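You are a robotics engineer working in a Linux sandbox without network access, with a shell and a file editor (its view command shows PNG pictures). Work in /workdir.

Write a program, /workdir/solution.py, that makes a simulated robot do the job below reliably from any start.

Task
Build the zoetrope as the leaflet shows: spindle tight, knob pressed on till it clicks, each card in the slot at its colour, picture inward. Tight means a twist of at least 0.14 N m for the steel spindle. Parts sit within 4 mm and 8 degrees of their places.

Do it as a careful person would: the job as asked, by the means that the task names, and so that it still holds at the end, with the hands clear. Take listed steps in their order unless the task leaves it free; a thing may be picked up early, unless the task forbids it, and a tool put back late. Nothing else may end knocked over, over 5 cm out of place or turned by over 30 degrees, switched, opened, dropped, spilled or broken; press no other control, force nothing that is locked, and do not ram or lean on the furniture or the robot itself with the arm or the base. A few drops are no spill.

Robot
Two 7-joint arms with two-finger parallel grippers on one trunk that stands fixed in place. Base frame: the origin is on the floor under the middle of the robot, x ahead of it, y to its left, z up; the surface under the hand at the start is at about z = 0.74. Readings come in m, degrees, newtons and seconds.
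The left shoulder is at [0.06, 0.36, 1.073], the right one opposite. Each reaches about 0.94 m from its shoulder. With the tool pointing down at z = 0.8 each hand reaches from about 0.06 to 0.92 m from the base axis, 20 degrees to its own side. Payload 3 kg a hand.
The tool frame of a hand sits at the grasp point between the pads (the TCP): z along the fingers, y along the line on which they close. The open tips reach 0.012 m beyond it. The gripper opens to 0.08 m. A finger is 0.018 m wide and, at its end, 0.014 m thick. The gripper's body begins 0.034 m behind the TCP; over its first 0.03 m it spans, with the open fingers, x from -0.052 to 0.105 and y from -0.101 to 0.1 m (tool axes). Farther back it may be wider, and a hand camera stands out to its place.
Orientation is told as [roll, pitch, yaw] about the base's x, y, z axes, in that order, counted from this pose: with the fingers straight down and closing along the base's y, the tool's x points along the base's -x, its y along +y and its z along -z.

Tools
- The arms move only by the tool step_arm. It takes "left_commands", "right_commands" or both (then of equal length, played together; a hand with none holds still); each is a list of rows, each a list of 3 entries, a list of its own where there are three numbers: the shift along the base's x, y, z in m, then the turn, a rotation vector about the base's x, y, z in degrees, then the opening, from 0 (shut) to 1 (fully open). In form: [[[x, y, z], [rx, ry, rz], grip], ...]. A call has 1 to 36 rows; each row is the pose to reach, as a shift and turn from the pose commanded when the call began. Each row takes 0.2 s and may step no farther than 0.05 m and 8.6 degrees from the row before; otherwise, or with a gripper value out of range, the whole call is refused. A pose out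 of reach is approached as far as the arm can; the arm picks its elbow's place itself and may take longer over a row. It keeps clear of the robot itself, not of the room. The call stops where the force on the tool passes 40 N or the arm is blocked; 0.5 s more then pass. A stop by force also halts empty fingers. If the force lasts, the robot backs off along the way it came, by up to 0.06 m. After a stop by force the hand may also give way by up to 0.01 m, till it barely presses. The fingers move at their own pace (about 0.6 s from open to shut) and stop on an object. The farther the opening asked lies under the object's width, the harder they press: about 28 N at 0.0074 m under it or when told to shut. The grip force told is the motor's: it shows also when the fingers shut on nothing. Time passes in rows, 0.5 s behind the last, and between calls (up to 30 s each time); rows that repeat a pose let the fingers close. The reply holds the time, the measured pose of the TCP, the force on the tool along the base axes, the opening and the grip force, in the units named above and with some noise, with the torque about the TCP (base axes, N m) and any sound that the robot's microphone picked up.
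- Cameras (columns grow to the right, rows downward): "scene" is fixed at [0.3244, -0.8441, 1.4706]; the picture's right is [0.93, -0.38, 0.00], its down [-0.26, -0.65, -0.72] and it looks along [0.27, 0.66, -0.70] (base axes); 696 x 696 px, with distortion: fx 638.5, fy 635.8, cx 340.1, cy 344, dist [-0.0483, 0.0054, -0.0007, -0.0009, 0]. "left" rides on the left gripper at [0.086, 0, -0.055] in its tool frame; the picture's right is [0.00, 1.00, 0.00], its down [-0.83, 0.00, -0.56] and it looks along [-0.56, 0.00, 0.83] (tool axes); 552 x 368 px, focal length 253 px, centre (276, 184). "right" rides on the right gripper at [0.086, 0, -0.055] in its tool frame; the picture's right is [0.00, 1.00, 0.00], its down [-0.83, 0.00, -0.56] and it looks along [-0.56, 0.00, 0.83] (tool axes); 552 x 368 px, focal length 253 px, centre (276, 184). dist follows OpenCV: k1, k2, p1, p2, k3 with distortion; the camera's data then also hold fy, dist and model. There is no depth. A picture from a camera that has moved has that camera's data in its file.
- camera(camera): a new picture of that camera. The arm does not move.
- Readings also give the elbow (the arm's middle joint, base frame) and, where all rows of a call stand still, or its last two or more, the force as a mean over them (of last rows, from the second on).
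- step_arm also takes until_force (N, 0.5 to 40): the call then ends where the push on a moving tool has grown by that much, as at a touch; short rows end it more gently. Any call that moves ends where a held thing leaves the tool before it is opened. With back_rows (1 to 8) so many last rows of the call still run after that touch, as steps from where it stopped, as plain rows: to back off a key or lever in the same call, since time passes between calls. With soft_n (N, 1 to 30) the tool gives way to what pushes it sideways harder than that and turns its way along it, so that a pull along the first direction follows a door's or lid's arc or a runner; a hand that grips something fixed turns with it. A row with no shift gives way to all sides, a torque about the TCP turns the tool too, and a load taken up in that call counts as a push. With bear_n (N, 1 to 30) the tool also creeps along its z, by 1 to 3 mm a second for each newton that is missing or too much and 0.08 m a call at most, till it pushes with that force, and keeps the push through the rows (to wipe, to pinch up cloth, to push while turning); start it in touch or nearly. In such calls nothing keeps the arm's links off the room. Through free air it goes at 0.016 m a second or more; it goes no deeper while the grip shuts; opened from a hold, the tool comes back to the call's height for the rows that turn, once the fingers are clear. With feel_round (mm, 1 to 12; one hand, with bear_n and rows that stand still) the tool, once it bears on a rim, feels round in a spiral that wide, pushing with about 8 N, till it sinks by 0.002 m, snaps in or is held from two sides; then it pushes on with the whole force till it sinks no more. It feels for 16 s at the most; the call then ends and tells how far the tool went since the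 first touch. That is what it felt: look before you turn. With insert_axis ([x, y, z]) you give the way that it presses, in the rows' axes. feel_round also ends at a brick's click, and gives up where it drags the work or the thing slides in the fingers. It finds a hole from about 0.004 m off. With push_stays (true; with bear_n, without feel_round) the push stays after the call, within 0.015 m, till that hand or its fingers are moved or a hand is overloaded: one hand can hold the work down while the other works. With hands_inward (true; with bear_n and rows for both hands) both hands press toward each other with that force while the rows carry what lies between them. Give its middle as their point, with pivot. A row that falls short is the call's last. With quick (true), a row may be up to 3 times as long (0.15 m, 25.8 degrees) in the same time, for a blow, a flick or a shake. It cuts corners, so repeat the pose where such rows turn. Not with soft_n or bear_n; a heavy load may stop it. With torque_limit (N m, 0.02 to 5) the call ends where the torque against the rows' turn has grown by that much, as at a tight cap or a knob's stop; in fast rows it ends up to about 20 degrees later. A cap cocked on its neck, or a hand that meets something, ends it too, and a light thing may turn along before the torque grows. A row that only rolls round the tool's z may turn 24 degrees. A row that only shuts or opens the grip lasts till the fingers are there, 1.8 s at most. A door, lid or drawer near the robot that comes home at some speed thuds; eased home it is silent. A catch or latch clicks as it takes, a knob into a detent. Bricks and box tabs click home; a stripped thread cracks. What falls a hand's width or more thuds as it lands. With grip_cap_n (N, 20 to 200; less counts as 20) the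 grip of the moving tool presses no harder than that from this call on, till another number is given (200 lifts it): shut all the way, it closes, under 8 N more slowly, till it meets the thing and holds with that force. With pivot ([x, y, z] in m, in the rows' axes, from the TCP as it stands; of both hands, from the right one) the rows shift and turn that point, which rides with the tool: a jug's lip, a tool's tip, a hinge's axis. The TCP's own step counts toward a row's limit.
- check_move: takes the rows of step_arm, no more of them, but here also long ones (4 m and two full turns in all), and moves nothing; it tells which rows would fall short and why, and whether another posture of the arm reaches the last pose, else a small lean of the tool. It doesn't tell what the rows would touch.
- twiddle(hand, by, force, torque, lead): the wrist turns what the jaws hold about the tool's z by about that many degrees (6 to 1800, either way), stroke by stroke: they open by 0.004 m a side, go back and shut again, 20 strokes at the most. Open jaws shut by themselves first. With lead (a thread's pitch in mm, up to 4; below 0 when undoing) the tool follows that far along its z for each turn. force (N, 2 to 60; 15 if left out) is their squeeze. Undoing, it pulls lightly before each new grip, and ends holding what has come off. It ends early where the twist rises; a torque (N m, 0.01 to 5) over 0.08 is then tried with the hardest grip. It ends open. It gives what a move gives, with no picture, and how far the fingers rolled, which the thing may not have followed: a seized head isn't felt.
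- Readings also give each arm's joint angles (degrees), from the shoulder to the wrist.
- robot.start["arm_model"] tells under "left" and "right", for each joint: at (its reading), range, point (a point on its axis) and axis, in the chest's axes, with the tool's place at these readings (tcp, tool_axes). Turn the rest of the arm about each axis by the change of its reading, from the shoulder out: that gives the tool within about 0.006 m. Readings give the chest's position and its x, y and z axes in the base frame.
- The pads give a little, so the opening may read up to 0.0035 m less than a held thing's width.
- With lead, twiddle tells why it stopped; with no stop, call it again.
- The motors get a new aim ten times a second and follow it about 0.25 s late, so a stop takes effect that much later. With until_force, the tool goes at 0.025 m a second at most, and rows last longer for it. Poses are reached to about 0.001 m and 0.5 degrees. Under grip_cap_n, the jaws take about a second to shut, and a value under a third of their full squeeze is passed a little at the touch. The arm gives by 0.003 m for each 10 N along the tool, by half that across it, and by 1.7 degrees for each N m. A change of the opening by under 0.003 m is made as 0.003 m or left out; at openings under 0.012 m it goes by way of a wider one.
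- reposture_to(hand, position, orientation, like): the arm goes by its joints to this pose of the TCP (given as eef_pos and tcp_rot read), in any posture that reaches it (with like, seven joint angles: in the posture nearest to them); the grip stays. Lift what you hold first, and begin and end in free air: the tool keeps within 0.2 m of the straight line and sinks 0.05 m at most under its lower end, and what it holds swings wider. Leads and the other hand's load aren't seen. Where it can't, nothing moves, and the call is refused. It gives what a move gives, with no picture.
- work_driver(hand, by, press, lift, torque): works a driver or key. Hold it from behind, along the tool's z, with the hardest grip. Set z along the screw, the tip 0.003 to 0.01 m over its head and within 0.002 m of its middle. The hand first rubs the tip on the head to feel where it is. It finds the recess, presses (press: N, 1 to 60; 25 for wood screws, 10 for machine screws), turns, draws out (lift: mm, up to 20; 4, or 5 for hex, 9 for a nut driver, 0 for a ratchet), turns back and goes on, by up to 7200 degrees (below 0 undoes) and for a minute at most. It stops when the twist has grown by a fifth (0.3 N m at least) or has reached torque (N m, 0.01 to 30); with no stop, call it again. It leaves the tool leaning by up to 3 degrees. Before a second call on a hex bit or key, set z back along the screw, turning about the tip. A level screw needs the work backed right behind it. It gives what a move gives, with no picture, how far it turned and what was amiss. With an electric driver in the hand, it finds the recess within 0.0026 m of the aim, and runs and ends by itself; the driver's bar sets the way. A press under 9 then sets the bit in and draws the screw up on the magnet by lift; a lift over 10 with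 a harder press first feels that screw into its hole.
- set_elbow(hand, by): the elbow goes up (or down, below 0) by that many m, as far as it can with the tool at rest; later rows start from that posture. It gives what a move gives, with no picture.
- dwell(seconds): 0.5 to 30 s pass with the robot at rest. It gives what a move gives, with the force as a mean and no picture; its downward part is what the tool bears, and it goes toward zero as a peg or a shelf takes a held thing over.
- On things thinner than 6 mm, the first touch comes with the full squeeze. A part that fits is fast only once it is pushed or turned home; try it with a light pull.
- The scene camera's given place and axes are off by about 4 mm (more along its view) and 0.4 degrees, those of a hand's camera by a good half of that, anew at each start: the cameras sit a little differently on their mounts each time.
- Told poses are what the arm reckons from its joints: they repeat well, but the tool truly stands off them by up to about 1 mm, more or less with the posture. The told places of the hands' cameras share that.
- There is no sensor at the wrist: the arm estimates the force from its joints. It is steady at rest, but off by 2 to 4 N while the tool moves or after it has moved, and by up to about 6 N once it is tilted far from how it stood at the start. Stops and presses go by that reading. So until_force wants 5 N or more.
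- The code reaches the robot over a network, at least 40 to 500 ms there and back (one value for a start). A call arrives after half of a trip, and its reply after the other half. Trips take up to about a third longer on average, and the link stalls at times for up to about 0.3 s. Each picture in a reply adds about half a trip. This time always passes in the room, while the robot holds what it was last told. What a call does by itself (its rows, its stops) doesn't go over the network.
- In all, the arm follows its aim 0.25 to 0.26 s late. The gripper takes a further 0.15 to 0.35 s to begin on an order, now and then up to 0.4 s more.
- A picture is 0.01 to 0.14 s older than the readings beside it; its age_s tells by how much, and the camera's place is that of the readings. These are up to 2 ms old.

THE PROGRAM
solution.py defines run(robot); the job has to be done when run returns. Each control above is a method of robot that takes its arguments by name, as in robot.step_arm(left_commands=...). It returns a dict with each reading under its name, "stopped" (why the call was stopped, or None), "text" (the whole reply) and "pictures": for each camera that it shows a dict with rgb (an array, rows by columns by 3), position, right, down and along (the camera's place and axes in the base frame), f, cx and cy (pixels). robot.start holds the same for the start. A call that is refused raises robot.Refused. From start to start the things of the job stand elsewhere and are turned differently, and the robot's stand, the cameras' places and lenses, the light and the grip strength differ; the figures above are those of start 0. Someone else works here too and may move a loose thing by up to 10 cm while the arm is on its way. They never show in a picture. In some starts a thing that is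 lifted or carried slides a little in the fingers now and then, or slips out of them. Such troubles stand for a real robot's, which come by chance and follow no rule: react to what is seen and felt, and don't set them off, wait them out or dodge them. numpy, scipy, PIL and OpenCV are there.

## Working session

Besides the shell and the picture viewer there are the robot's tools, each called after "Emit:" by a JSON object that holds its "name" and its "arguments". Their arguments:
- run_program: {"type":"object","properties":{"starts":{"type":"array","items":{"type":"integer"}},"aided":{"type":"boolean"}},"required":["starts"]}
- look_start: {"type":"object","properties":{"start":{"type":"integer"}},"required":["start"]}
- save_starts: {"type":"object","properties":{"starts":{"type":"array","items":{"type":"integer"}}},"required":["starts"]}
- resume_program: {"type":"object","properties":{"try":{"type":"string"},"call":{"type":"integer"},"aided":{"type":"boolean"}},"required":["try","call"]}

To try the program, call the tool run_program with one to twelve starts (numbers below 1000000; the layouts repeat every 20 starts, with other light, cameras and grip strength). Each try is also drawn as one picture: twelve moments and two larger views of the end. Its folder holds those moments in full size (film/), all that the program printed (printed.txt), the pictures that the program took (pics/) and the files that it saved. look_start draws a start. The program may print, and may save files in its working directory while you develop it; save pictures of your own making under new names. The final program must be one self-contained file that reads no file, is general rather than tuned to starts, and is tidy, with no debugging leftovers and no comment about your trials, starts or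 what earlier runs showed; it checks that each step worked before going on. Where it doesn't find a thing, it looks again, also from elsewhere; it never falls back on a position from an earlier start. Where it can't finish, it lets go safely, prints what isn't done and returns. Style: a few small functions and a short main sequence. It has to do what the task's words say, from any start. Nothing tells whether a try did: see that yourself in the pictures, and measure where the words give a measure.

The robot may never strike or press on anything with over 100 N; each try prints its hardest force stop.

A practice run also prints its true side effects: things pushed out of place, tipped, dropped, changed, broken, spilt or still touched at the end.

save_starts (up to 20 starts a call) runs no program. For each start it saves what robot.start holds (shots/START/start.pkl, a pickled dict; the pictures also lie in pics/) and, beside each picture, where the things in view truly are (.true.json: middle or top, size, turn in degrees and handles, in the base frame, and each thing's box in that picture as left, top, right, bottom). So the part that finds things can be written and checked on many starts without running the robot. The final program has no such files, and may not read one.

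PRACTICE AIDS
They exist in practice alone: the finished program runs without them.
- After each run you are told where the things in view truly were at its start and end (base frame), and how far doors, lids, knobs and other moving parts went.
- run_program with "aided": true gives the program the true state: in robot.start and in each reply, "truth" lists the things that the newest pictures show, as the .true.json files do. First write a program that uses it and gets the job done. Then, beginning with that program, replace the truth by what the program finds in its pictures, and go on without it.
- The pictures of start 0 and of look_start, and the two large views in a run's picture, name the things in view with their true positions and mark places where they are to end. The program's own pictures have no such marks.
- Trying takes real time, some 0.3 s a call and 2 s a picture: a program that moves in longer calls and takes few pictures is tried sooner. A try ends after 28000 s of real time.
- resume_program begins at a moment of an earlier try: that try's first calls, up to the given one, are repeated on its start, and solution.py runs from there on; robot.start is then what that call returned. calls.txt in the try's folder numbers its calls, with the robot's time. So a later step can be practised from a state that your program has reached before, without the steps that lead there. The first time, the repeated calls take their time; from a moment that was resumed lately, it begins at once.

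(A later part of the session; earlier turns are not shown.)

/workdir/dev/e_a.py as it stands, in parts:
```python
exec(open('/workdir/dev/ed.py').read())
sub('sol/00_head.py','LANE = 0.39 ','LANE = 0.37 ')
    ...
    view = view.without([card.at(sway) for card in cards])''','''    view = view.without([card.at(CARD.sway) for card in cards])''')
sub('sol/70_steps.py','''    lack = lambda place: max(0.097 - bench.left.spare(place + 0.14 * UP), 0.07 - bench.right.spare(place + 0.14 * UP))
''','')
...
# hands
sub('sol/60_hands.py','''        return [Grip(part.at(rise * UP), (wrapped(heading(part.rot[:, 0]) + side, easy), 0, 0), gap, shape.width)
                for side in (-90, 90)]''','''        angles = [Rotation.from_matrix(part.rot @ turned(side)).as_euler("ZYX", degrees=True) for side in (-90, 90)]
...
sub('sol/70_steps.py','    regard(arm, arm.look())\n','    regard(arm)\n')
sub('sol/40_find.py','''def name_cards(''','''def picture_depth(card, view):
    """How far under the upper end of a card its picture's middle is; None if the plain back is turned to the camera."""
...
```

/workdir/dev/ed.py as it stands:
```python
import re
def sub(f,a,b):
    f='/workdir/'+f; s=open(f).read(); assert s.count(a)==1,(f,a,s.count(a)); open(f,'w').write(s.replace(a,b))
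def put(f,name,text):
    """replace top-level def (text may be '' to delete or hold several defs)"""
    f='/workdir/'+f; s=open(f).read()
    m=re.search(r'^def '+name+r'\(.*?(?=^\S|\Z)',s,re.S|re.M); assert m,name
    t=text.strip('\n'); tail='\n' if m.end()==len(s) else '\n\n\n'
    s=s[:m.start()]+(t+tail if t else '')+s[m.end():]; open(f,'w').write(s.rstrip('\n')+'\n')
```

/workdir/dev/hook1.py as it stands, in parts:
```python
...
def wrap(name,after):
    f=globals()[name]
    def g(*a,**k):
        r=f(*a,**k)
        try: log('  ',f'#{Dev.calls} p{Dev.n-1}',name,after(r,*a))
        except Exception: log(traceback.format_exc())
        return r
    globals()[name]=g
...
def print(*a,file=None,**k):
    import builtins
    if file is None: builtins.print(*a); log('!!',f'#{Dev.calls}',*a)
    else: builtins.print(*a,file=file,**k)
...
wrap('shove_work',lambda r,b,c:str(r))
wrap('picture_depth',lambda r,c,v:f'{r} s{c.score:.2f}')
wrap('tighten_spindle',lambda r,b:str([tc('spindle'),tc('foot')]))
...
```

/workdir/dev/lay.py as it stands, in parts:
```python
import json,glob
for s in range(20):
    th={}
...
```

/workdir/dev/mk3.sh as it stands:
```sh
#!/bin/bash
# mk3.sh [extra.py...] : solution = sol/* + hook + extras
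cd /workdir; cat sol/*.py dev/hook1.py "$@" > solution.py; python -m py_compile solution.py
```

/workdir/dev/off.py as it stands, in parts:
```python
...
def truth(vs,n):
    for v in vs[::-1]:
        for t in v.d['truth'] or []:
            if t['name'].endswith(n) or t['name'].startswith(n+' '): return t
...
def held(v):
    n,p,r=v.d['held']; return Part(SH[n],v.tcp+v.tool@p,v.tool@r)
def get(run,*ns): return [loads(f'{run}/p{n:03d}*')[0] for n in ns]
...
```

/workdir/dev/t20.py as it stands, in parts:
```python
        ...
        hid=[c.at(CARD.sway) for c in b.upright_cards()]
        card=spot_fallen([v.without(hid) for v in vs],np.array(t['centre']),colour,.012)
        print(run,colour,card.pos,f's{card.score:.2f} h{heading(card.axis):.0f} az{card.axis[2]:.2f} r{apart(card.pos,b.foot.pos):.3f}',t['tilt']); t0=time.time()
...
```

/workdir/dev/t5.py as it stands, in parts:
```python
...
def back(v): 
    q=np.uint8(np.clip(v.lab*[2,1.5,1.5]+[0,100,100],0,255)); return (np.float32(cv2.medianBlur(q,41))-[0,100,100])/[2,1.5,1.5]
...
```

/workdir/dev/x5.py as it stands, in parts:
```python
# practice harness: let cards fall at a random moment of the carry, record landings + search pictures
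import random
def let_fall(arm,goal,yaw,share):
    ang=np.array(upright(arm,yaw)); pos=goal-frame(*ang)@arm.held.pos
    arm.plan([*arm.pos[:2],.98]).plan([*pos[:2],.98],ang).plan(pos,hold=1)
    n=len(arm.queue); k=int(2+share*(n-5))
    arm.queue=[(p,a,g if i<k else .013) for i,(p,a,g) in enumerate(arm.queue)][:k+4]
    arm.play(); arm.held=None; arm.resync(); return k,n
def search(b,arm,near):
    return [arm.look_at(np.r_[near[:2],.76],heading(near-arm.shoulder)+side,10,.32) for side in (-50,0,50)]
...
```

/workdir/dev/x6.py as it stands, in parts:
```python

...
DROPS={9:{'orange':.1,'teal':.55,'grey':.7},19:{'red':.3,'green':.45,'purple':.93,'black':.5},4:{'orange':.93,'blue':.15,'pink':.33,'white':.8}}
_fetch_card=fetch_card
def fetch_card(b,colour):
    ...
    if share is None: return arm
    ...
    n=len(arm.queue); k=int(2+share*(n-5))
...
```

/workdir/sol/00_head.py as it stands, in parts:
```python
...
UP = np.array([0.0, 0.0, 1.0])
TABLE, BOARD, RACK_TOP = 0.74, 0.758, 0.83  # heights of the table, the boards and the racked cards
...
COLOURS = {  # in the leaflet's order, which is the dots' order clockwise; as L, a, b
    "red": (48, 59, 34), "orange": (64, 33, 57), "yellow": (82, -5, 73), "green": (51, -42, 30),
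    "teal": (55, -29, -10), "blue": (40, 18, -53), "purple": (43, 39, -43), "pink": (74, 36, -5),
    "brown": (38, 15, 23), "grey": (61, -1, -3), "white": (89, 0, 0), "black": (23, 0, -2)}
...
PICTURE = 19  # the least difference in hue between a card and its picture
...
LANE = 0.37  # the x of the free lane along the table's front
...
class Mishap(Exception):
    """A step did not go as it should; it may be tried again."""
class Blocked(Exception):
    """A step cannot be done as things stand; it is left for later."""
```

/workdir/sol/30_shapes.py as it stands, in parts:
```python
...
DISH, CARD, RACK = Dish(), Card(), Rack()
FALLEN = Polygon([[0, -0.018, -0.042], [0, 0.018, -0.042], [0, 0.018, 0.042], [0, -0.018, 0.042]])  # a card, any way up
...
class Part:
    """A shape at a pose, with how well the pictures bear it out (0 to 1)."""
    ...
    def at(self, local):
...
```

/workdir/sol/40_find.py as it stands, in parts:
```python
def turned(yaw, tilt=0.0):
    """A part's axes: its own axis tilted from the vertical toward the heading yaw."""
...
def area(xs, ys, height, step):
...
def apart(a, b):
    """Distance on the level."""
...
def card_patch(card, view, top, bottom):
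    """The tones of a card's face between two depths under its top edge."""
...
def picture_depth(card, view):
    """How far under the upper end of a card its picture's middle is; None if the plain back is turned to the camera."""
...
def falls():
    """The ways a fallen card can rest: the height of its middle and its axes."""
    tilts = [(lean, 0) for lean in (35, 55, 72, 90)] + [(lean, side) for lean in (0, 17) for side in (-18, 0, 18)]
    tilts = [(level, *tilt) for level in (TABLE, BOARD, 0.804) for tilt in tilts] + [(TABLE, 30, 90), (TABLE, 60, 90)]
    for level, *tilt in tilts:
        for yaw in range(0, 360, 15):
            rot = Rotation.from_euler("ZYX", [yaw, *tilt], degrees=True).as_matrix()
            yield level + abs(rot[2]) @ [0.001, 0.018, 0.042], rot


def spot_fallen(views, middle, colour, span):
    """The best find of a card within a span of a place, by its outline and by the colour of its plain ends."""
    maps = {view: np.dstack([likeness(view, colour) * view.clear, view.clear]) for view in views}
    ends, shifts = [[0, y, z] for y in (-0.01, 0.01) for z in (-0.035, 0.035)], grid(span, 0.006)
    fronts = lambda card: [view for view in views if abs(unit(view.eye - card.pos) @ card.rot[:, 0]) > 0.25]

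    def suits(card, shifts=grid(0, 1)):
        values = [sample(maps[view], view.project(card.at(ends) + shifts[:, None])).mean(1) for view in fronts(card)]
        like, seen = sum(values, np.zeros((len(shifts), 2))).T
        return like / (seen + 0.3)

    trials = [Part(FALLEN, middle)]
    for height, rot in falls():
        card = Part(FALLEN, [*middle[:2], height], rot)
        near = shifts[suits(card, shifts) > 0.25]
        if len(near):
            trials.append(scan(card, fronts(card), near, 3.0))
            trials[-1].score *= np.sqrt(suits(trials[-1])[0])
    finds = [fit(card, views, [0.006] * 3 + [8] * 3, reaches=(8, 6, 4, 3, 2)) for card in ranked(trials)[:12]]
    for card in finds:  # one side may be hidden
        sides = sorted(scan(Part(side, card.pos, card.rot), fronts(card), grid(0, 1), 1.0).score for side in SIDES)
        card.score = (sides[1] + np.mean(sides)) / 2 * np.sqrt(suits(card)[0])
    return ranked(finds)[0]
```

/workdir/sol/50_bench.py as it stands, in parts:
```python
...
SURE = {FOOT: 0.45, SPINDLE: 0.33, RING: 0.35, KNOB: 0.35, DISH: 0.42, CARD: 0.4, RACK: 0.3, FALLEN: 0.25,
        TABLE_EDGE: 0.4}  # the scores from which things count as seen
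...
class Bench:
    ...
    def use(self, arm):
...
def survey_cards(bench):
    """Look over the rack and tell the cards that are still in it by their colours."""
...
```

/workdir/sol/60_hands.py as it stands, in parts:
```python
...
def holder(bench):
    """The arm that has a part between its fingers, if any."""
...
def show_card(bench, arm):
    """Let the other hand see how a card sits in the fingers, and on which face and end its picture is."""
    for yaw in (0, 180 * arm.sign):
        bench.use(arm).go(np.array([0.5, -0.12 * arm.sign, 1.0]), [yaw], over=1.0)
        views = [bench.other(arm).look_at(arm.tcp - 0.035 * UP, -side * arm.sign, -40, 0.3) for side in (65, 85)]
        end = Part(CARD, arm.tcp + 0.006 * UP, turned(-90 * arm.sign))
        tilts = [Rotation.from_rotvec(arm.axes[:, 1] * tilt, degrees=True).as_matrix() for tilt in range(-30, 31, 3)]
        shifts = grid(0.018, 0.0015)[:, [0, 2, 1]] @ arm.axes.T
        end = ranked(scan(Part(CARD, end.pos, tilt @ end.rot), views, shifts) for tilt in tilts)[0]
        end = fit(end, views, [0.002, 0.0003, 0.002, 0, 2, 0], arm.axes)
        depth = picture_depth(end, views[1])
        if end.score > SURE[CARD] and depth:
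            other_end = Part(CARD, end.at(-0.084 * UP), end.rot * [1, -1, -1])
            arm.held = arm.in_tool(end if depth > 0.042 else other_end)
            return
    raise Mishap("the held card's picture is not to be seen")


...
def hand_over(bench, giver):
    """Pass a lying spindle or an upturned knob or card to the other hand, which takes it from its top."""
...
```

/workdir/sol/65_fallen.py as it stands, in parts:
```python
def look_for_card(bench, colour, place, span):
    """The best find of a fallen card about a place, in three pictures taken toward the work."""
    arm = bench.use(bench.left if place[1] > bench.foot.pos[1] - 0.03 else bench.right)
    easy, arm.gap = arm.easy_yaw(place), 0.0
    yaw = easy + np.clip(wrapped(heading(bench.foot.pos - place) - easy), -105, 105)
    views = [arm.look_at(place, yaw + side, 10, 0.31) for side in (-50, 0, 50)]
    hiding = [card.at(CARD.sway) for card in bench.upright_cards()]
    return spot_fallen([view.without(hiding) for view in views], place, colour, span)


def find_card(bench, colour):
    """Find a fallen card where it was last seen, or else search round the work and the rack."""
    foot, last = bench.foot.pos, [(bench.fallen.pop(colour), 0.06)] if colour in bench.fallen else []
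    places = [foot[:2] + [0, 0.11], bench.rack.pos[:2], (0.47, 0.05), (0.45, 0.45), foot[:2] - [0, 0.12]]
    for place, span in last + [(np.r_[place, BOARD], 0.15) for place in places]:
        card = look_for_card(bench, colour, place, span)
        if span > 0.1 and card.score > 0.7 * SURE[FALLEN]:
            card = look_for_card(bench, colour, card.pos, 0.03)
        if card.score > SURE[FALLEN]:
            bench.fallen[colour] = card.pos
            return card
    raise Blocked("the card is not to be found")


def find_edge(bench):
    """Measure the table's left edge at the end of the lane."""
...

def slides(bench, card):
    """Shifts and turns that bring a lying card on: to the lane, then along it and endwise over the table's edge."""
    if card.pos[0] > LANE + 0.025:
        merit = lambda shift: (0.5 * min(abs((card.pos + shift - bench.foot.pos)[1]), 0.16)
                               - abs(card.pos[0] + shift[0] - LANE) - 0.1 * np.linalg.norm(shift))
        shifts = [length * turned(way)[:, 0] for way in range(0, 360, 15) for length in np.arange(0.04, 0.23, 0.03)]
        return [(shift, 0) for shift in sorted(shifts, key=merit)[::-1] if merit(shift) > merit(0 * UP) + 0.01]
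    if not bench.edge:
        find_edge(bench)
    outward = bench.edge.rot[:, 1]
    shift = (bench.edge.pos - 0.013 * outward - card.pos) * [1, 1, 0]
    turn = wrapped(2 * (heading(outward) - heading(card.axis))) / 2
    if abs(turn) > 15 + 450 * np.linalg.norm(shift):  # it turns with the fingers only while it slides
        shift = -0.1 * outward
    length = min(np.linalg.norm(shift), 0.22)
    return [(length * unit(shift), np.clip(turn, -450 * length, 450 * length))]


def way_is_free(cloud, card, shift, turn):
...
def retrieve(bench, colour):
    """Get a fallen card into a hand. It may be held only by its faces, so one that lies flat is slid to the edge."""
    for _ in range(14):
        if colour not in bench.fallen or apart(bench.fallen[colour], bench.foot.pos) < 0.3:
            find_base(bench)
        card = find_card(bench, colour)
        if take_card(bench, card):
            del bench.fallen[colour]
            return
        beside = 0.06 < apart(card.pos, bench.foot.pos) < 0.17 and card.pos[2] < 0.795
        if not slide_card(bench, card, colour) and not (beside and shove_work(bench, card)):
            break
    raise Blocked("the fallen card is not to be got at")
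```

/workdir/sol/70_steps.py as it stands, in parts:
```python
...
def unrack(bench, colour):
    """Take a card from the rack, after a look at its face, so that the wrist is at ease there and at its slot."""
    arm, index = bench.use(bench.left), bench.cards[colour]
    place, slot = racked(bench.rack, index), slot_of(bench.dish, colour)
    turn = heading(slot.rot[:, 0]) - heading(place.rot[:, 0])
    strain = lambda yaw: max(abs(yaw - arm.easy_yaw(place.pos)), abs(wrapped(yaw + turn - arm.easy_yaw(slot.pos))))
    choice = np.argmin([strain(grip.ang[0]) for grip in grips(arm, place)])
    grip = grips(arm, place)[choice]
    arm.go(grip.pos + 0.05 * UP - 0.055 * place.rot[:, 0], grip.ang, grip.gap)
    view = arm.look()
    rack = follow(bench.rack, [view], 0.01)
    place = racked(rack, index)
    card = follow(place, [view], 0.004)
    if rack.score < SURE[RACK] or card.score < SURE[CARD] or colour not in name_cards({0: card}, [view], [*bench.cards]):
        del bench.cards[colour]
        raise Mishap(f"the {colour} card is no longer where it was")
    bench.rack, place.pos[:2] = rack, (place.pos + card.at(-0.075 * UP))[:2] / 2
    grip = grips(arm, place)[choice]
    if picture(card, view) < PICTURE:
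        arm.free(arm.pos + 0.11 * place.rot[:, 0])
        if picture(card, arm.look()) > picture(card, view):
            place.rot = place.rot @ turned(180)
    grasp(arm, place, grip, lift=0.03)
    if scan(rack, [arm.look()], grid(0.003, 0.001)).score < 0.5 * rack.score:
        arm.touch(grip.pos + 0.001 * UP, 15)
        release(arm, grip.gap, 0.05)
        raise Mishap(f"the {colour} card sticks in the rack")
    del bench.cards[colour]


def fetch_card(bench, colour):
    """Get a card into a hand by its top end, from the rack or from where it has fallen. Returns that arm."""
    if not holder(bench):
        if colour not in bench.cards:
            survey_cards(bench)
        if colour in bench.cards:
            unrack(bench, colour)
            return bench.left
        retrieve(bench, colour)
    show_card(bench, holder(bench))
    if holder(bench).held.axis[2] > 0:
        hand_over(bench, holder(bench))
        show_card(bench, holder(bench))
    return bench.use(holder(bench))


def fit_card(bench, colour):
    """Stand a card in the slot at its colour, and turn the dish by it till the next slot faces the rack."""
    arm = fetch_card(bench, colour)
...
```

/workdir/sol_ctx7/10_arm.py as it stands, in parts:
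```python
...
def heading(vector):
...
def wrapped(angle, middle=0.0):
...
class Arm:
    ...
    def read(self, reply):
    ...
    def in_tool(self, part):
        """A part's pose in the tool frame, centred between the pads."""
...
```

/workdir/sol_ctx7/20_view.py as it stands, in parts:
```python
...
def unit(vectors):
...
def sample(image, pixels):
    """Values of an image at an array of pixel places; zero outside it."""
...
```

View /workdir/v/a.png

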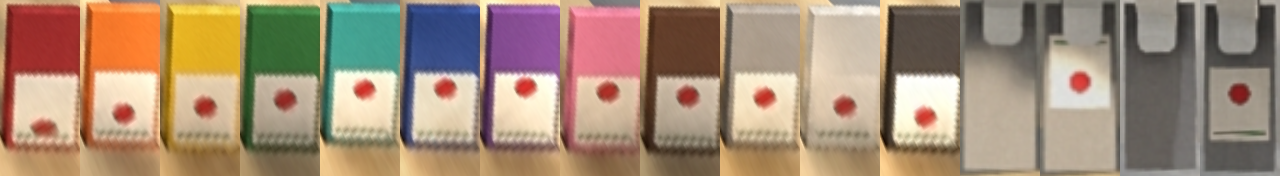

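```bash
cd /workdir; python - <<'EOF'
exec(open('/workdir/dev/ed.py').read())
put('sol/40_find.py','picture_end','') if False else None
put('sol/40_find.py','picture_depth','''
def picture_way(card, view):
    """1 if the face turned to the camera shows its picture upright, -1 if upside down, 0 if it is the plain back."""
    depths = np.arange(0.031, 0.075, 0.0005)
    tones = np.array([card_patch(card, view, depth, depth) for depth in depths])
    steps = tones[6:] - tones[:-6]
    if np.linalg.norm(steps, axis=2).max() < PICTURE:
        return 0
    ground_line = np.linalg.norm(steps[depths[3:-3] > 0.06].mean(1), axis=1).max()
    return 1 if ground_line > 7 else -1
''')
sub('sol/60_hands.py','''        depth = picture_depth(end, views[1])
        if end.score > SURE[CARD] and depth:
            other_end = Part(CARD, end.at(-0.084 * UP), end.rot * [1, -1, -1])
            arm.held = arm.in_tool(end if depth > 0.042 else other_end)
''','''        way = picture_way(end, views[1])
        if end.score > SURE[CARD] and way:
            arm.held = arm.in_tool(end if way > 0 else Part(CARD, end.at(-0.084 * UP), end.rot * [1, -1, -1]))
''')
sub('sol/60_hands.py','-40, 0.3) for side','-40, 0.27) for side')
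put('sol/70_steps.py','fetch_card','''
def fetch_card(bench, colour):
    """Get a card into a hand by its top end, from the rack or from where it has fallen. Returns that arm."""
    if not holder(bench):
        if colour not in bench.cards:
            survey_cards(bench)
        if colour in bench.cards:
            return unrack(bench, colour)
        retrieve(bench, colour)
    for _ in range(3):
        arm = holder(bench)
        if arm:
            show_card(bench, arm)
            if arm.held.axis[2] < 0:
                return bench.use(arm)
            hand_over(bench, arm)
    raise Mishap("the card does not come the right way up")
''')
sub('sol/70_steps.py','''        raise Mishap(f"the {colour} card sticks in the rack")
    del bench.cards[colour]
''','''        raise Mishap(f"the {colour} card sticks in the rack")
    del bench.cards[colour]
    return arm
''')
sub('sol/40_find.py','''the height of its middle and its axes."""''','''the level under it, the height of its middle and its axes."""''')
sub('sol/40_find.py','yield level + abs(rot[2])','yield level, level + abs(rot[2])')
sub('sol/40_find.py','def spot_fallen(views, middle, colour, span):','def spot_fallen(views, middle, span, colour, dish):')
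sub('sol/40_find.py','''    for height, rot in falls():
        card = Part(FALLEN, [*middle[:2], height], rot)
        near = shifts[suits(card, shifts) > 0.25]
''','''    for level, height, rot in falls():
        card = Part(FALLEN, [*middle[:2], height], rot)
        near = shifts[(suits(card, shifts) > 0.25) & ((level <= BOARD) | (apart(middle + shifts, dish.pos) < 0.09))]
''')
sub('sol/65_fallen.py','place, colour, span)\n\n','place, span, colour, bench.dish)\n\n')
put('sol/65_fallen.py','find_card','''
def find_card(bench, colour):
    """Find a fallen card where it is expected, or else search the table, the nearest parts first."""
    known = [(bench.fallen.pop(colour), 0.06)] if colour in bench.fallen else []
    near = known[0][0] if known else np.r_[bench.foot.pos[:2] + [0, 0.11], BOARD]
    places = sorted([near, *area((0.42, 0.7), (-0.3, 0.6), BOARD, 0.27)], key=lambda place: apart(place, near))
    for place, span in known + [(place, 0.15) for place in places]:
        card = look_for_card(bench, colour, place, span)
        if card.score > 0.7 * SURE[FALLEN] and apart(card.pos, place) > 0.04:
            card = look_for_card(bench, colour, card.pos, 0.03)
        if card.score > SURE[FALLEN]:
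            bench.fallen[colour] = card.pos
            return card
    raise Blocked("the card is not to be found")
''')
put('sol/65_fallen.py','slides','''
def slides(bench, card):
    """Shifts and turns that bring a lying card on: along the lane and endwise over the table's edge, or to the lane."""
    if card.pos[0] < LANE + 0.06:
        if not bench.edge:
            find_edge(bench)
        outward = bench.edge.rot[:, 1]
        shift = (bench.edge.pos - 0.013 * outward - card.pos) * [1, 1, 0]
        turn = wrapped(2 * (heading(outward) - heading(card.axis))) / 2
        if abs(turn) > 15 + 450 * np.linalg.norm(shift):  # it turns with the fingers only while it slides
            shift = -0.1 * outward
        length = min(np.linalg.norm(shift), 0.22)
        yield length * unit(shift), np.clip(turn, -450 * length, 450 * length)
    merit = lambda shift: (0.5 * min(abs((card.pos + shift - bench.foot.pos)[1]), 0.16)
                           - abs(card.pos[0] + shift[0] - LANE) - 0.1 * np.linalg.norm(shift))
    shifts = [length * turned(way)[:, 0] for way in range(0, 360, 15) for length in np.arange(0.04, 0.23, 0.03)]
    yield from ((shift, 0) for shift in sorted(shifts, key=merit)[::-1] if merit(shift) > merit(0 * UP) + 0.01)
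''')
sub('sol/65_fallen.py','range(14)','range(20)')
sub('dev/hook1.py',"wrap('picture_depth',lambda r,c,v:f'{r} s{c.score:.2f}')","wrap('picture_way',lambda r,c,v:f'{r} s{c.score:.2f}')")
sub('dev/t20.py',"np.array(t['centre']),colour,.012)","np.array(t['centre']),.012,colour,b.dish)")
EOF
cat > dev/t22.py <<'EOF'
exec(open('/workdir/dev/off.py').read())
for n,c in ((74,'teal'),(151,'teal'),(153,'teal'),(155,'teal'),(157,'teal'),(214,'grey'),(216,'grey'),(218,'grey'),(220,'grey')):
    v=get('040_start9',n)[0]; t=truth([v],c); card=Part(CARD,np.array(t['centre'])+.042*UP,turned(90 if v.d['cam']=='right' else -90))
    depths = np.arange(0.031, 0.075, 0.0005)
    tones = np.array([card_patch(card, v, depth, depth) for depth in depths]); steps = tones[6:] - tones[:-6]
    print(n,c,picture_way(card,v),np.linalg.norm(steps, axis=2).max().round(),np.linalg.norm(steps[depths[3:-3] > 0.06].mean(1), axis=1).max().round(1))
EOF
python dev/t22.py
dev/mk3.sh dev/x6.py
```

```text
74 teal 0 8.0 0.6
151 teal 0 6.0 0.5
153 teal 0 3.0 0.8
155 teal 0 3.0 0.6
157 teal 1 55.0 40.5
214 grey 0 7.0 0.5
216 grey -1 61.0 0.6
218 grey 0 4.0 0.5
220 grey 1 50.0 29.6
```

```bash
cd /workdir; python - <<'EOF'
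exec(open('/workdir/dev/ed.py').read())
s=open('dev/x6.py').read()
a=s.index('DROPS={'); b=s.index('_fetch_card=')
s=s[:a]+'''import random
class Drops(dict):
    def get(s,k,d):
        if k not in s:
            r=random.Random(k); s[k]={c:r.random() for c in r.sample(list(COLOURS),2)}
        return s[k]
DROPS=Drops()
'''+s[b:]
open('dev/x6.py','w').write(s)
EOF
dev/mk3.sh dev/x6.py
```

```text
(no output)
```

Emit:
{"name": "run_program", "arguments": {"starts": [0,2,3,5,6,8,11,12,13,14], "aided": true}}

```text
start 0: the program ran to its end; ended at 1337 s after 666 calls; force stops 0; side effects: none; picture: runs/041_start0/film.png
truly, at the start (base frame, m): zoetrope foot middle [0.605, -0.019, 0.757], turned -18.0 degrees; brass bearing ring middle [0.508, -0.55, 0.745], turned 93.0 degrees; red zoetrope card middle [0.552, 0.372, 0.788], turned -90.0 degrees; orange zoetrope card middle [0.617, 0.228, 0.788], turned -90.0 degrees; yellow zoetrope card middle [0.749, 0.3, 0.788], turned -90.0 degrees; green zoetrope card middle [0.618, 0.372, 0.788], turned -90.0 degrees; teal zoetrope card middle [0.683, 0.228, 0.788], turned -90.0 degrees; blue zoetrope card middle [0.551, 0.3, 0.788], turned -90.0 degrees; purple zoetrope card middle [0.684, 0.372, 0.788], turned -90.0 degrees; pink zoetrope card middle [0.749, 0.228, 0.788], turned -90.0 degrees; brown zoetrope card middle [0.617, 0.3, 0.788], turned -90.0 degrees; grey zoetrope card middle [0.75, 0.372, 0.788], turned -90.0 degrees; white zoetrope card middle [0.551, 0.228, 0.788], turned -90.0 degrees; black zoetrope card middle [0.683, 0.3, 0.788], turned -90.0 degrees; slotted zoetrope dish middle [0.7, -0.391, 0.773], turned -143.0 degrees; steel spindle middle [0.523, -0.341,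 0.786], turned -81.0 degrees
truly, at the end (base frame, m): zoetrope foot middle [0.607, -0.021, 0.757], turned -20.0 degrees; red zoetrope card middle [0.628, 0.059, 0.845], turned -15.0 degrees; orange zoetrope card middle [0.665, 0.038, 0.845], turned -45.0 degrees; yellow zoetrope card middle [0.686, 0.002, 0.845], turned -75.0 degrees; green zoetrope card middle [0.681, -0.039, 0.845], turned -105.0 degrees; teal zoetrope card middle [0.666, -0.078, 0.845], turned -135.0 degrees; blue zoetrope card middle [0.629, -0.1, 0.845], turned -165.0 degrees; purple zoetrope card middle [0.588, -0.094, 0.845], turned 165.0 degrees; pink zoetrope card middle [0.553, -0.075, 0.845], turned 135.0 degrees; brown zoetrope card middle [0.534, -0.041, 0.845], turned 105.0 degrees; grey zoetrope card middle [0.532, -0.002, 0.845], turned 75.0 degrees; white zoetrope card middle [0.551, 0.034, 0.845], turned 45.0 degrees; black zoetrope card middle [0.586, 0.059, 0.845], turned 15.0 degrees; slotted zoetrope dish middle [0.607, -0.021, 0.813], turned -15.0 degrees; spindle knob middle [0.607, -0.021, 0.838], turned 20.0 degrees; zoetrope parts board middle [0.644, -0.393, 0.749], turned -81.0 degrees
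green: the card does not go in
purple: test drop
purple: the purple card is not in its slot
black: test drop
The zoetrope is built.

start 2: the program ran to its end; ended at 215 s after 110 calls; force stops 0; side effects: zoetrope spindle is still touched; picture: runs/041_start2/film.png
truly, at the start (base frame, m): zoetrope foot middle [0.578, 0.03, 0.757], turned 92.0 degrees; brass bearing ring middle [0.501, -0.237, 0.763], turned 30.0 degrees; red zoetrope card middle [0.537, 0.466, 0.788], turned -99.0 degrees; orange zoetrope card middle [0.58, 0.314, 0.788], turned -99.0 degrees; yellow zoetrope card middle [0.722, 0.364, 0.788], turned -99.0 degrees; green zoetrope card middle [0.603, 0.456, 0.788], turned -99.0 degrees; teal zoetrope card middle [0.646, 0.303, 0.788], turned -99.0 degrees; blue zoetrope card middle [0.526, 0.395, 0.788], turned -99.0 degrees; purple zoetrope card middle [0.668, 0.446, 0.788], turned -99.0 degrees; pink zoetrope card middle [0.711, 0.293, 0.788], turned -99.0 degrees; brown zoetrope card middle [0.592, 0.385, 0.788], turned -99.0 degrees; grey zoetrope card middle [0.733, 0.436, 0.788], turned -99.0 degrees; white zoetrope card middle [0.515, 0.324, 0.788], turned -99.0 degrees; black zoetrope card middle [0.657, 0.375, 0.788], turned -99.0 degrees; slotted zoetrope dish middle [0.687, -0.39, 0.773], turned -18.0 degrees; steel spindle middle [0.546, -0.167, 0.758], turned 98.0 degrees
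truly, at the end (base frame, m): zoetrope foot middle [0.578, 0.03, 0.757], turned 92.0 degrees; brass bearing ring middle [0.501, -0.237, 0.763], turned 30.0 degrees; orange zoetrope card middle [0.58, 0.314, 0.788], turned -99.0 degrees; yellow zoetrope card middle [0.722, 0.364, 0.788], turned -99.0 degrees; green zoetrope card middle [0.603, 0.456, 0.788], turned -99.0 degrees; teal zoetrope card middle [0.646, 0.303, 0.788], turned -99.0 degrees; purple zoetrope card middle [0.668, 0.446, 0.788], turned -99.0 degrees; pink zoetrope card middle [0.711, 0.293, 0.788], turned -99.0 degrees; brown zoetrope card middle [0.592, 0.385, 0.788], turned -99.0 degrees; grey zoetrope card middle [0.733, 0.436, 0.788], turned -99.0 degrees; black zoetrope card middle [0.657, 0.375, 0.788], turned -99.0 degrees; slotted zoetrope dish middle [0.687, -0.39, 0.773], turned -18.0 degrees; steel spindle middle [0.543, 0.059, 1.014], turned 2.0 degrees; spindle knob middle [0.466, -0.412, 0.767], turned 54.0 degrees; zoetrope parts board middle [0.606, -0.318, 0.749], turned -100.0 degrees; zoetrope card board middle [0.631, 0.379, 0.749], turned -99.0 degrees
spindle: it found no way there; nothing moved
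spindle: the left arm does not reach
spindle: the left arm does not reach
spindle: the left arm does not reach
spindle: the left arm does not reach
spindle: the left arm does not reach
spindle: the left arm does not reach
parking: it found no way there; nothing moved
Not done: spindle, screwing, tightening, ring, dish, knob, click, red, orange, yellow, green, teal, blue, purple, pink, brown, grey, white, black

start 3: the program ran to its end; ended at 188 s after 106 calls; force stops 0; side effects: zoetrope spindle is still touched; picture: runs/041_start3/film.png
truly, at the start (base frame, m): zoetrope foot middle [0.658, -0.058, 0.757], turned -113.0 degrees; brass bearing ring middle [0.527, -0.386, 0.763], turned -100.0 degrees; red zoetrope card middle [0.567, 0.307, 0.788], turned -83.0 degrees; orange zoetrope card middle [0.649, 0.172, 0.788], turned -83.0 degrees; yellow zoetrope card middle [0.772, 0.259, 0.788], turned -83.0 degrees; green zoetrope card middle [0.632, 0.315, 0.788], turned -83.0 degrees; teal zoetrope card middle [0.715, 0.179, 0.788], turned -83.0 degrees; blue zoetrope card middle [0.575, 0.235, 0.788], turned -83.0 degrees; purple zoetrope card middle [0.698, 0.322, 0.788], turned -83.0 degrees; pink zoetrope card middle [0.78, 0.187, 0.788], turned -83.0 degrees; brown zoetrope card middle [0.641, 0.243, 0.788], turned -83.0 degrees; grey zoetrope card middle [0.763, 0.33, 0.788], turned -83.0 degrees; white zoetrope card middle [0.584, 0.164, 0.788], turned -83.0 degrees; black zoetrope card middle [0.706, 0.251, 0.788], turned -83.0 degrees; slotted zoetrope dish middle [0.702, -0.289, 0.773], turned 72.0 degrees; steel spindle middle [0.53, -0.264, 0.761], turned 99.0 degrees
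truly, at the end (base frame, m): zoetrope foot middle [0.621, -0.02, 0.757], turned -113.0 degrees; brass bearing ring middle [0.527, -0.386, 0.763], turned -100.0 degrees; orange zoetrope card middle [0.649, 0.172, 0.788], turned -83.0 degrees; yellow zoetrope card middle [0.772, 0.259, 0.788], turned -83.0 degrees; green zoetrope card middle [0.632, 0.315, 0.788], turned -83.0 degrees; teal zoetrope card middle [0.715, 0.179, 0.788], turned -83.0 degrees; purple zoetrope card middle [0.698, 0.322, 0.788], turned -83.0 degrees; pink zoetrope card middle [0.78, 0.187, 0.788], turned -83.0 degrees; grey zoetrope card middle [0.763, 0.33, 0.788], turned -83.0 degrees; black zoetrope card middle [0.706, 0.251, 0.788], turned -83.0 degrees; slotted zoetrope dish middle [0.702, -0.289, 0.773], turned 72.0 degrees; steel spindle middle [0.473, 0.13, 0.972], turned -3.0 degrees; spindle knob middle [0.579, -0.507, 0.767], turned -59.0 degrees; zoetrope card board middle [0.681, 0.248, 0.749], turned -83.0 degrees; zoetrope parts board middle [0.671, -0.39, 0.749], turned -89.0 degrees
spindle: it found no way there; nothing moved
spindle: the left arm does not reach
spindle: the left arm does not reach
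spindle: the left arm does not reach
spindle: the left arm does not reach
spindle: the left arm does not reach
spindle: the left arm does not reach
parking: it found no way there; nothing moved
Not done: spindle, screwing, tightening, ring, dish, knob, click, red, orange, yellow, green, teal, blue, purple, pink, brown, grey, white, black

start 5: the program ran to its end; ended at 1363 s after 729 calls; force stops 0; side effects: none; picture: runs/041_start5/film.png
truly, at the start (base frame, m): zoetrope foot middle [0.668, -0.032, 0.757], turned -171.0 degrees; brass bearing ring middle [0.702, -0.328, 0.763], turned 107.0 degrees; red zoetrope card middle [0.523, 0.33, 0.788], turned -94.0 degrees; orange zoetrope card middle [0.58, 0.182, 0.788], turned -94.0 degrees; yellow zoetrope card middle [0.716, 0.246, 0.788], turned -94.0 degrees; green zoetrope card middle [0.589, 0.326, 0.788], turned -94.0 degrees; teal zoetrope card middle [0.646, 0.178, 0.788], turned -94.0 degrees; blue zoetrope card middle [0.519, 0.258, 0.788], turned -94.0 degrees; purple zoetrope card middle [0.655, 0.322, 0.788], turned -94.0 degrees; pink zoetrope card middle [0.712, 0.174, 0.788], turned -94.0 degrees; brown zoetrope card middle [0.585, 0.254, 0.788], turned -94.0 degrees; grey zoetrope card middle [0.721, 0.318, 0.788], turned -94.0 degrees; white zoetrope card middle [0.514, 0.186, 0.788], turned -94.0 degrees; black zoetrope card middle [0.651, 0.25, 0.788], turned -94.0 degrees; slotted zoetrope dish middle [0.626, -0.459, 0.773], turned -110.0 degrees; steel spindle middle [0.55, -0.288, 0.786], turned -119.0 degrees
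truly, at the end (base frame, m): zoetrope foot middle [0.634, -0.008, 0.757], turned -170.0 degrees; red zoetrope card middle [0.654, 0.066, 0.845], turned -16.0 degrees; orange zoetrope card middle [0.69, 0.047, 0.845], turned -46.0 degrees; yellow zoetrope card middle [0.713, 0.012, 0.845], turned -76.0 degrees; green zoetrope card middle [0.713, -0.03, 0.845], turned -106.0 degrees; teal zoetrope card middle [0.619, 0.088, 0.781], turned 4.0 degrees; blue zoetrope card middle [0.654, -0.088, 0.845], turned -166.0 degrees; purple zoetrope card middle [0.612, -0.087, 0.845], turned 164.0 degrees; pink zoetrope card middle [0.575, -0.066, 0.845], turned 134.0 degrees; brown zoetrope card middle [0.557, -0.028, 0.845], turned 105.0 degrees; grey zoetrope card middle [0.629, 0.094, 0.781], turned -2.0 degrees; white zoetrope card middle [0.58, 0.047, 0.845], turned 44.0 degrees; black zoetrope card middle [0.615, 0.067, 0.845], turned 15.0 degrees; slotted zoetrope dish middle [0.634, -0.008, 0.813], turned -16.0 degrees; zoetrope parts board middle [0.613, -0.404, 0.749], turned -119.0 degrees; zoetrope card board middle [0.625, 0.252, 0.749], turned -94.0 degrees
teal: test drop
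teal: the teal card is not in its slot
teal: the fallen card is not to be got at
grey: test drop
grey: the grey card is not in its slot
grey: the fallen card is not to be got at
teal: the card is not to be found
grey: the fallen card is not to be got at
teal: the card is not to be found
grey: the fallen card is not to be got at
Not done: teal, grey

start 6: the program ran to its end; ended at 2040 s after 1036 calls; force stops 0; side effects: none; picture: runs/041_start6/film.png
truly, at the start (base frame, m): zoetrope foot middle [0.686, -0.082, 0.757], turned -35.0 degrees; brass bearing ring middle [0.697, -0.372, 0.763], turned 33.0 degrees; red zoetrope card middle [0.519, 0.317, 0.788], turned -81.0 degrees; orange zoetrope card middle [0.606, 0.185, 0.788], turned -81.0 degrees; yellow zoetrope card middle [0.725, 0.276, 0.788], turned -81.0 degrees; green zoetrope card middle [0.584, 0.327, 0.788], turned -81.0 degrees; teal zoetrope card middle [0.671, 0.195, 0.788], turned -81.0 degrees; blue zoetrope card middle [0.53, 0.246, 0.788], turned -81.0 degrees; purple zoetrope card middle [0.649, 0.337, 0.788], turned -81.0 degrees; pink zoetrope card middle [0.736, 0.205, 0.788], turned -81.0 degrees; brown zoetrope card middle [0.595, 0.256, 0.788], turned -81.0 degrees; grey zoetrope card middle [0.715, 0.347, 0.788], turned -81.0 degrees; white zoetrope card middle [0.54, 0.175, 0.788], turned -81.0 degrees; black zoetrope card middle [0.66, 0.266, 0.788], turned -81.0 degrees; slotted zoetrope dish middle [0.649, -0.499, 0.773], turned 67.0 degrees; steel spindle middle [0.488, -0.338, 0.786], turned -106.0 degrees
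truly, at the end (base frame, m): zoetrope foot middle [0.619, -0.019, 0.757], turned -36.0 degrees; red zoetrope card middle [0.638, 0.054, 0.845], turned -15.0 degrees; orange zoetrope card middle [0.677, 0.039, 0.845], turned -45.0 degrees; yellow zoetrope card middle [0.698, 0.003, 0.845], turned -75.0 degrees; green zoetrope card middle [0.698, -0.04, 0.845], turned -105.0 degrees; teal zoetrope card middle [0.678, -0.077, 0.845], turned -135.0 degrees; blue zoetrope card middle [0.641, -0.098, 0.845], turned -165.0 degrees; purple zoetrope card middle [0.6, -0.093, 0.845], turned 165.0 degrees; pink zoetrope card middle [0.566, -0.073, 0.845], turned 135.0 degrees; brown zoetrope card middle [0.546, -0.039, 0.845], turned 105.0 degrees; grey zoetrope card middle [0.54, 0.001, 0.845], turned 75.0 degrees; white zoetrope card middle [0.564, 0.035, 0.845], turned 45.0 degrees; black zoetrope card middle [0.598, 0.06, 0.845], turned 15.0 degrees; slotted zoetrope dish middle [0.619, -0.019, 0.813], turned -15.0 degrees; spindle knob middle [0.619, -0.019, 0.838], turned -103.0 degrees; zoetrope parts board middle [0.577, -0.436, 0.749], turned -106.0 degrees
knob: it found no way there; nothing moved
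orange: test drop
orange: the orange card is not in its slot
grey: test drop
grey: the grey card is not in its slot
grey: the fingers find no card
grey: the grey card is not in its slot
The zoetrope is built.

start 8: the program ran to its end; ended at 1266 s after 683 calls; force stops 0; side effects: none; picture: runs/041_start8/film.png
truly, at the start (base frame, m): zoetrope foot middle [0.635, 0.064, 0.757], turned -48.0 degrees; brass bearing ring middle [0.503, -0.194, 0.763], turned -103.0 degrees; red zoetrope card middle [0.552, 0.433, 0.788], turned -100.0 degrees; orange zoetrope card middle [0.591, 0.28, 0.788], turned -100.0 degrees; yellow zoetrope card middle [0.734, 0.327, 0.788], turned -100.0 degrees; green zoetrope card middle [0.617, 0.422, 0.788], turned -100.0 degrees; teal zoetrope card middle [0.656, 0.268, 0.788], turned -100.0 degrees; blue zoetrope card middle [0.539, 0.362, 0.788], turned -100.0 degrees; purple zoetrope card middle [0.682, 0.41, 0.788], turned -100.0 degrees; pink zoetrope card middle [0.721, 0.257, 0.788], turned -100.0 degrees; brown zoetrope card middle [0.604, 0.351, 0.788], turned -100.0 degrees; grey zoetrope card middle [0.747, 0.398, 0.788], turned -100.0 degrees; white zoetrope card middle [0.526, 0.292, 0.788], turned -100.0 degrees; black zoetrope card middle [0.669, 0.339, 0.788], turned -100.0 degrees; slotted zoetrope dish middle [0.73, -0.376, 0.773], turned 32.0 degrees; steel spindle middle [0.522, -0.244, 0.786], turned -99.0 degrees
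truly, at the end (base frame, m): zoetrope foot middle [0.637, 0.064, 0.757], turned -48.0 degrees; red zoetrope card middle [0.656, 0.137, 0.845], turned -15.0 degrees; orange zoetrope card middle [0.695, 0.122, 0.845], turned -45.0 degrees; yellow zoetrope card middle [0.716, 0.085, 0.845], turned -75.0 degrees; green zoetrope card middle [0.717, 0.043, 0.845], turned -105.0 degrees; teal zoetrope card middle [0.696, 0.006, 0.845], turned -135.0 degrees; blue zoetrope card middle [0.659, -0.016, 0.845], turned -165.0 degrees; purple zoetrope card middle [0.616, -0.016, 0.845], turned 165.0 degrees; pink zoetrope card middle [0.584, 0.009, 0.845], turned 135.0 degrees; brown zoetrope card middle [0.558, 0.041, 0.845], turned 105.0 degrees; grey zoetrope card middle [0.564, 0.083, 0.845], turned 75.0 degrees; white zoetrope card middle [0.583, 0.117, 0.845], turned 45.0 degrees; black zoetrope card middle [0.616, 0.139, 0.845], turned 15.0 degrees; slotted zoetrope dish middle [0.637, 0.064, 0.813], turned -15.0 degrees; spindle knob middle [0.637, 0.064, 0.838], turned 79.0 degrees; zoetrope card board middle [0.53, 0.334, 0.749], turned -91.0 degrees
green: test drop
blue: test drop
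blue: the blue card is not in its slot
purple: the purple card is no longer where it was
purple: the purple card is not in its slot
The zoetrope is built.

start 11: the program ran to its end; ended at 1530 s after 812 calls; force stops 0; side effects: none; picture: runs/041_start11/film.png
truly, at the start (base frame, m): zoetrope foot middle [0.681, -0.129, 0.757], turned 122.0 degrees; brass bearing ring middle [0.547, -0.281, 0.763], turned 138.0 degrees; red zoetrope card middle [0.573, 0.318, 0.788], turned -98.0 degrees; orange zoetrope card middle [0.618, 0.167, 0.788], turned -98.0 degrees; yellow zoetrope card middle [0.759, 0.219, 0.788], turned -98.0 degrees; green zoetrope card middle [0.638, 0.309, 0.788], turned -98.0 degrees; teal zoetrope card middle [0.683, 0.157, 0.788], turned -98.0 degrees; blue zoetrope card middle [0.563, 0.247, 0.788], turned -98.0 degrees; purple zoetrope card middle [0.704, 0.3, 0.788], turned -98.0 degrees; pink zoetrope card middle [0.749, 0.148, 0.788], turned -98.0 degrees; brown zoetrope card middle [0.628, 0.238, 0.788], turned -98.0 degrees; grey zoetrope card middle [0.769, 0.291, 0.788], turned -98.0 degrees; white zoetrope card middle [0.553, 0.176, 0.788], turned -98.0 degrees; black zoetrope card middle [0.694, 0.229, 0.788], turned -98.0 degrees; slotted zoetrope dish middle [0.741, -0.453, 0.773], turned -53.0 degrees; steel spindle middle [0.542, -0.326, 0.786], turned -93.0 degrees
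truly, at the end (base frame, m): zoetrope foot middle [0.564, -0.152, 0.757], turned 119.0 degrees; red zoetrope card middle [0.581, -0.078, 0.845], turned -13.0 degrees; orange zoetrope card middle [0.62, -0.092, 0.845], turned -43.0 degrees; yellow zoetrope card middle [0.643, -0.128, 0.845], turned -73.0 degrees; green zoetrope card middle [0.644, -0.171, 0.845], turned -103.0 degrees; teal zoetrope card middle [0.624, -0.209, 0.845], turned -133.0 degrees; blue zoetrope card middle [0.588, -0.231, 0.845], turned -163.0 degrees; purple zoetrope card middle [0.547, -0.226, 0.845], turned 167.0 degrees; pink zoetrope card middle [0.512, -0.207, 0.845], turned 137.0 degrees; brown zoetrope card middle [0.49, -0.175, 0.845], turned 107.0 degrees; grey zoetrope card middle [0.488, -0.135, 0.845], turned 77.0 degrees; white zoetrope card middle [0.508, -0.101, 0.845], turned 47.0 degrees; black zoetrope card middle [0.541, -0.08, 0.845], turned 17.0 degrees; slotted zoetrope dish middle [0.564, -0.152, 0.813], turned -13.0 degrees; spindle knob middle [0.564, -0.152, 0.838], turned -143.0 degrees; zoetrope parts board middle [0.65, -0.402, 0.749], turned -93.0 degrees
pink: test drop
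pink: the pink card is not in its slot
brown: test drop
brown: the brown card is not in its slot
brown: the fallen card is not to be got at
The zoetrope is built.

start 12: the program ran to its end; ended at 1347 s after 665 calls; force stops 0; side effects: none; picture: runs/041_start12/film.png
truly, at the start (base frame, m): zoetrope foot middle [0.567, 0.014, 0.757], turned 155.0 degrees; brass bearing ring middle [0.438, -0.396, 0.763], turned -16.0 degrees; red zoetrope card middle [0.508, 0.367, 0.788], turned -91.0 degrees; orange zoetrope card middle [0.571, 0.221, 0.788], turned -91.0 degrees; yellow zoetrope card middle [0.705, 0.29, 0.788], turned -91.0 degrees; green zoetrope card middle [0.574, 0.365, 0.788], turned -91.0 degrees; teal zoetrope card middle [0.637, 0.22, 0.788], turned -91.0 degrees; blue zoetrope card middle [0.507, 0.295, 0.788], turned -91.0 degrees; purple zoetrope card middle [0.64, 0.364, 0.788], turned -91.0 degrees; pink zoetrope card middle [0.703, 0.218, 0.788], turned -91.0 degrees; brown zoetrope card middle [0.573, 0.293, 0.788], turned -91.0 degrees; grey zoetrope card middle [0.706, 0.362, 0.788], turned -91.0 degrees; white zoetrope card middle [0.505, 0.223, 0.788], turned -91.0 degrees; black zoetrope card middle [0.639, 0.292, 0.788], turned -91.0 degrees; slotted zoetrope dish middle [0.697, -0.282, 0.773], turned -6.0 degrees; steel spindle middle [0.525, -0.237, 0.786], turned -107.0 degrees
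truly, at the end (base frame, m): zoetrope foot middle [0.566, 0.013, 0.757], turned 154.0 degrees; red zoetrope card middle [0.508, 0.367, 0.788], turned -91.0 degrees; orange zoetrope card middle [0.571, 0.221, 0.788], turned -91.0 degrees; yellow zoetrope card middle [0.705, 0.29, 0.788], turned -91.0 degrees; green zoetrope card middle [0.574, 0.365, 0.788], turned -91.0 degrees; teal zoetrope card middle [0.637, 0.22, 0.788], turned -91.0 degrees; blue zoetrope card middle [0.507, 0.295, 0.788], turned -91.0 degrees; purple zoetrope card middle [0.64, 0.364, 0.788], turned -91.0 degrees; pink zoetrope card middle [0.703, 0.218, 0.788], turned -91.0 degrees; brown zoetrope card middle [0.573, 0.293, 0.788], turned -91.0 degrees; grey zoetrope card middle [0.706, 0.362, 0.788], turned -91.0 degrees; white zoetrope card middle [0.505, 0.223, 0.788], turned -91.0 degrees; black zoetrope card middle [0.639, 0.292, 0.788], turned -91.0 degrees; slotted zoetrope dish middle [0.567, 0.013, 0.813], turned 15.0 degrees; steel spindle middle [0.566, 0.013, 0.802], turned 129.0 degrees; spindle knob middle [0.59, 0.036, 0.812], turned -47.0 degrees
knob: the knob is not in its place
knob: the knob is not to be found
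knob: the knob is not in its place
knob: the knob is not to be found
knob: the knob is not in its place
knob: the knob is not to be found
knob: the knob is not in its place
knob: the knob is not to be found
knob: the knob is not in its place
knob: the knob is not to be found
knob: the knob is not in its place
Not done: knob, click, red, orange, yellow, green, teal, blue, purple, pink, brown, grey, white, black

start 13: the program ran to its end; ended at 1597 s after 770 calls; force stops 0; side effects: none; picture: runs/041_start13/film.png
truly, at the start (base frame, m): zoetrope foot middle [0.596, 0.009, 0.757], turned 24.0 degrees; brass bearing ring middle [0.752, -0.396, 0.763], turned -40.0 degrees; red zoetrope card middle [0.511, 0.369, 0.788], turned -94.0 degrees; orange zoetrope card middle [0.568, 0.221, 0.788], turned -94.0 degrees; yellow zoetrope card middle [0.704, 0.284, 0.788], turned -94.0 degrees; green zoetrope card middle [0.577, 0.364, 0.788], turned -94.0 degrees; teal zoetrope card middle [0.634, 0.216, 0.788], turned -94.0 degrees; blue zoetrope card middle [0.507, 0.297, 0.788], turned -94.0 degrees; purple zoetrope card middle [0.643, 0.36, 0.788], turned -94.0 degrees; pink zoetrope card middle [0.7, 0.212, 0.788], turned -94.0 degrees; brown zoetrope card middle [0.573, 0.293, 0.788], turned -94.0 degrees; grey zoetrope card middle [0.709, 0.356, 0.788], turned -94.0 degrees; white zoetrope card middle [0.502, 0.225, 0.788], turned -94.0 degrees; black zoetrope card middle [0.638, 0.288, 0.788], turned -94.0 degrees; slotted zoetrope dish middle [0.662, -0.281, 0.773], turned 165.0 degrees; steel spindle middle [0.532, -0.286, 0.786], turned -106.0 degrees
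truly, at the end (base frame, m): zoetrope foot middle [0.602, -0.047, 0.757], turned 23.0 degrees; red zoetrope card middle [0.625, 0.032, 0.845], turned -16.0 degrees; orange zoetrope card middle [0.661, 0.01, 0.845], turned -46.0 degrees; yellow zoetrope card middle [0.682, -0.027, 0.845], turned -76.0 degrees; green zoetrope card middle [0.681, -0.069, 0.845], turned -106.0 degrees; teal zoetrope card middle [0.66, -0.105, 0.845], turned -136.0 degrees; blue zoetrope card middle [0.623, -0.126, 0.845], turned -166.0 degrees; purple zoetrope card middle [0.582, -0.12, 0.845], turned 164.0 degrees; pink zoetrope card middle [0.543, -0.104, 0.845], turned 134.0 degrees; brown zoetrope card middle [0.529, -0.066, 0.845], turned 104.0 degrees; grey zoetrope card middle [0.523, -0.024, 0.845], turned 74.0 degrees; white zoetrope card middle [0.548, 0.009, 0.845], turned 44.0 degrees; black zoetrope card middle [0.583, 0.031, 0.845], turned 15.0 degrees; slotted zoetrope dish middle [0.602, -0.047, 0.813], turned -16.0 degrees; spindle knob middle [0.602, -0.047, 0.838], turned 95.0 degrees; zoetrope parts board middle [0.621, -0.385, 0.749], turned -106.0 degrees
teal: test drop
teal: the teal card is not in its slot
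black: test drop
black: the black card is not in its slot
The zoetrope is built.

start 14: the program ran to its end; ended at 1835 s after 943 calls; force stops 0; side effects: none; picture: runs/041_start14/film.png
truly, at the start (base frame, m): zoetrope foot middle [0.593, -0.072, 0.757], turned -38.0 degrees; brass bearing ring middle [0.556, -0.321, 0.752], turned -14.0 degrees; red zoetrope card middle [0.535, 0.269, 0.788], turned -98.0 degrees; orange zoetrope card middle [0.581, 0.118, 0.788], turned -98.0 degrees; yellow zoetrope card middle [0.722, 0.171, 0.788], turned -98.0 degrees; green zoetrope card middle [0.601, 0.26, 0.788], turned -98.0 degrees; teal zoetrope card middle [0.647, 0.109, 0.788], turned -98.0 degrees; blue zoetrope card middle [0.526, 0.198, 0.788], turned -98.0 degrees; purple zoetrope card middle [0.666, 0.251, 0.788], turned -98.0 degrees; pink zoetrope card middle [0.712, 0.1, 0.788], turned -98.0 degrees; brown zoetrope card middle [0.591, 0.189, 0.788], turned -98.0 degrees; grey zoetrope card middle [0.731, 0.243, 0.788], turned -98.0 degrees; white zoetrope card middle [0.516, 0.126, 0.788], turned -98.0 degrees; black zoetrope card middle [0.656, 0.18, 0.788], turned -98.0 degrees; slotted zoetrope dish middle [0.703, -0.531, 0.773], turned 21.0 degrees; steel spindle middle [0.535, -0.378, 0.786], turned -105.0 degrees
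truly, at the end (base frame, m): zoetrope foot middle [0.585, -0.124, 0.757], turned -35.0 degrees; red zoetrope card middle [0.606, -0.046, 0.845], turned -15.0 degrees; orange zoetrope card middle [0.643, -0.067, 0.845], turned -45.0 degrees; yellow zoetrope card middle [0.659, -0.104, 0.845], turned -75.0 degrees; green zoetrope card middle [0.664, -0.146, 0.845], turned -105.0 degrees; teal zoetrope card middle [0.643, -0.182, 0.845], turned -135.0 degrees; blue zoetrope card middle [0.606, -0.204, 0.845], turned -165.0 degrees; purple zoetrope card middle [0.563, -0.204, 0.845], turned 165.0 degrees; pink zoetrope card middle [0.527, -0.182, 0.845], turned 135.0 degrees; brown zoetrope card middle [0.505, -0.145, 0.845], turned 105.0 degrees; grey zoetrope card middle [0.512, -0.105, 0.845], turned 75.0 degrees; white zoetrope card middle [0.531, -0.071, 0.845], turned 45.0 degrees; black zoetrope card middle [0.564, -0.045, 0.845], turned 15.0 degrees; slotted zoetrope dish middle [0.585, -0.124, 0.813], turned -15.0 degrees; spindle knob middle [0.585, -0.124, 0.838], turned 37.0 degrees; zoetrope parts board middle [0.626, -0.475, 0.749], turned -105.0 degrees
knob: the knob is no longer where it was
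knob: the knob is not in its place
orange: test drop
orange: the orange card is not in its slot
orange: the fallen card is not to be got at
brown: the card does not go in
grey: test drop
grey: the grey card is not in its slot
The zoetrope is built.
```

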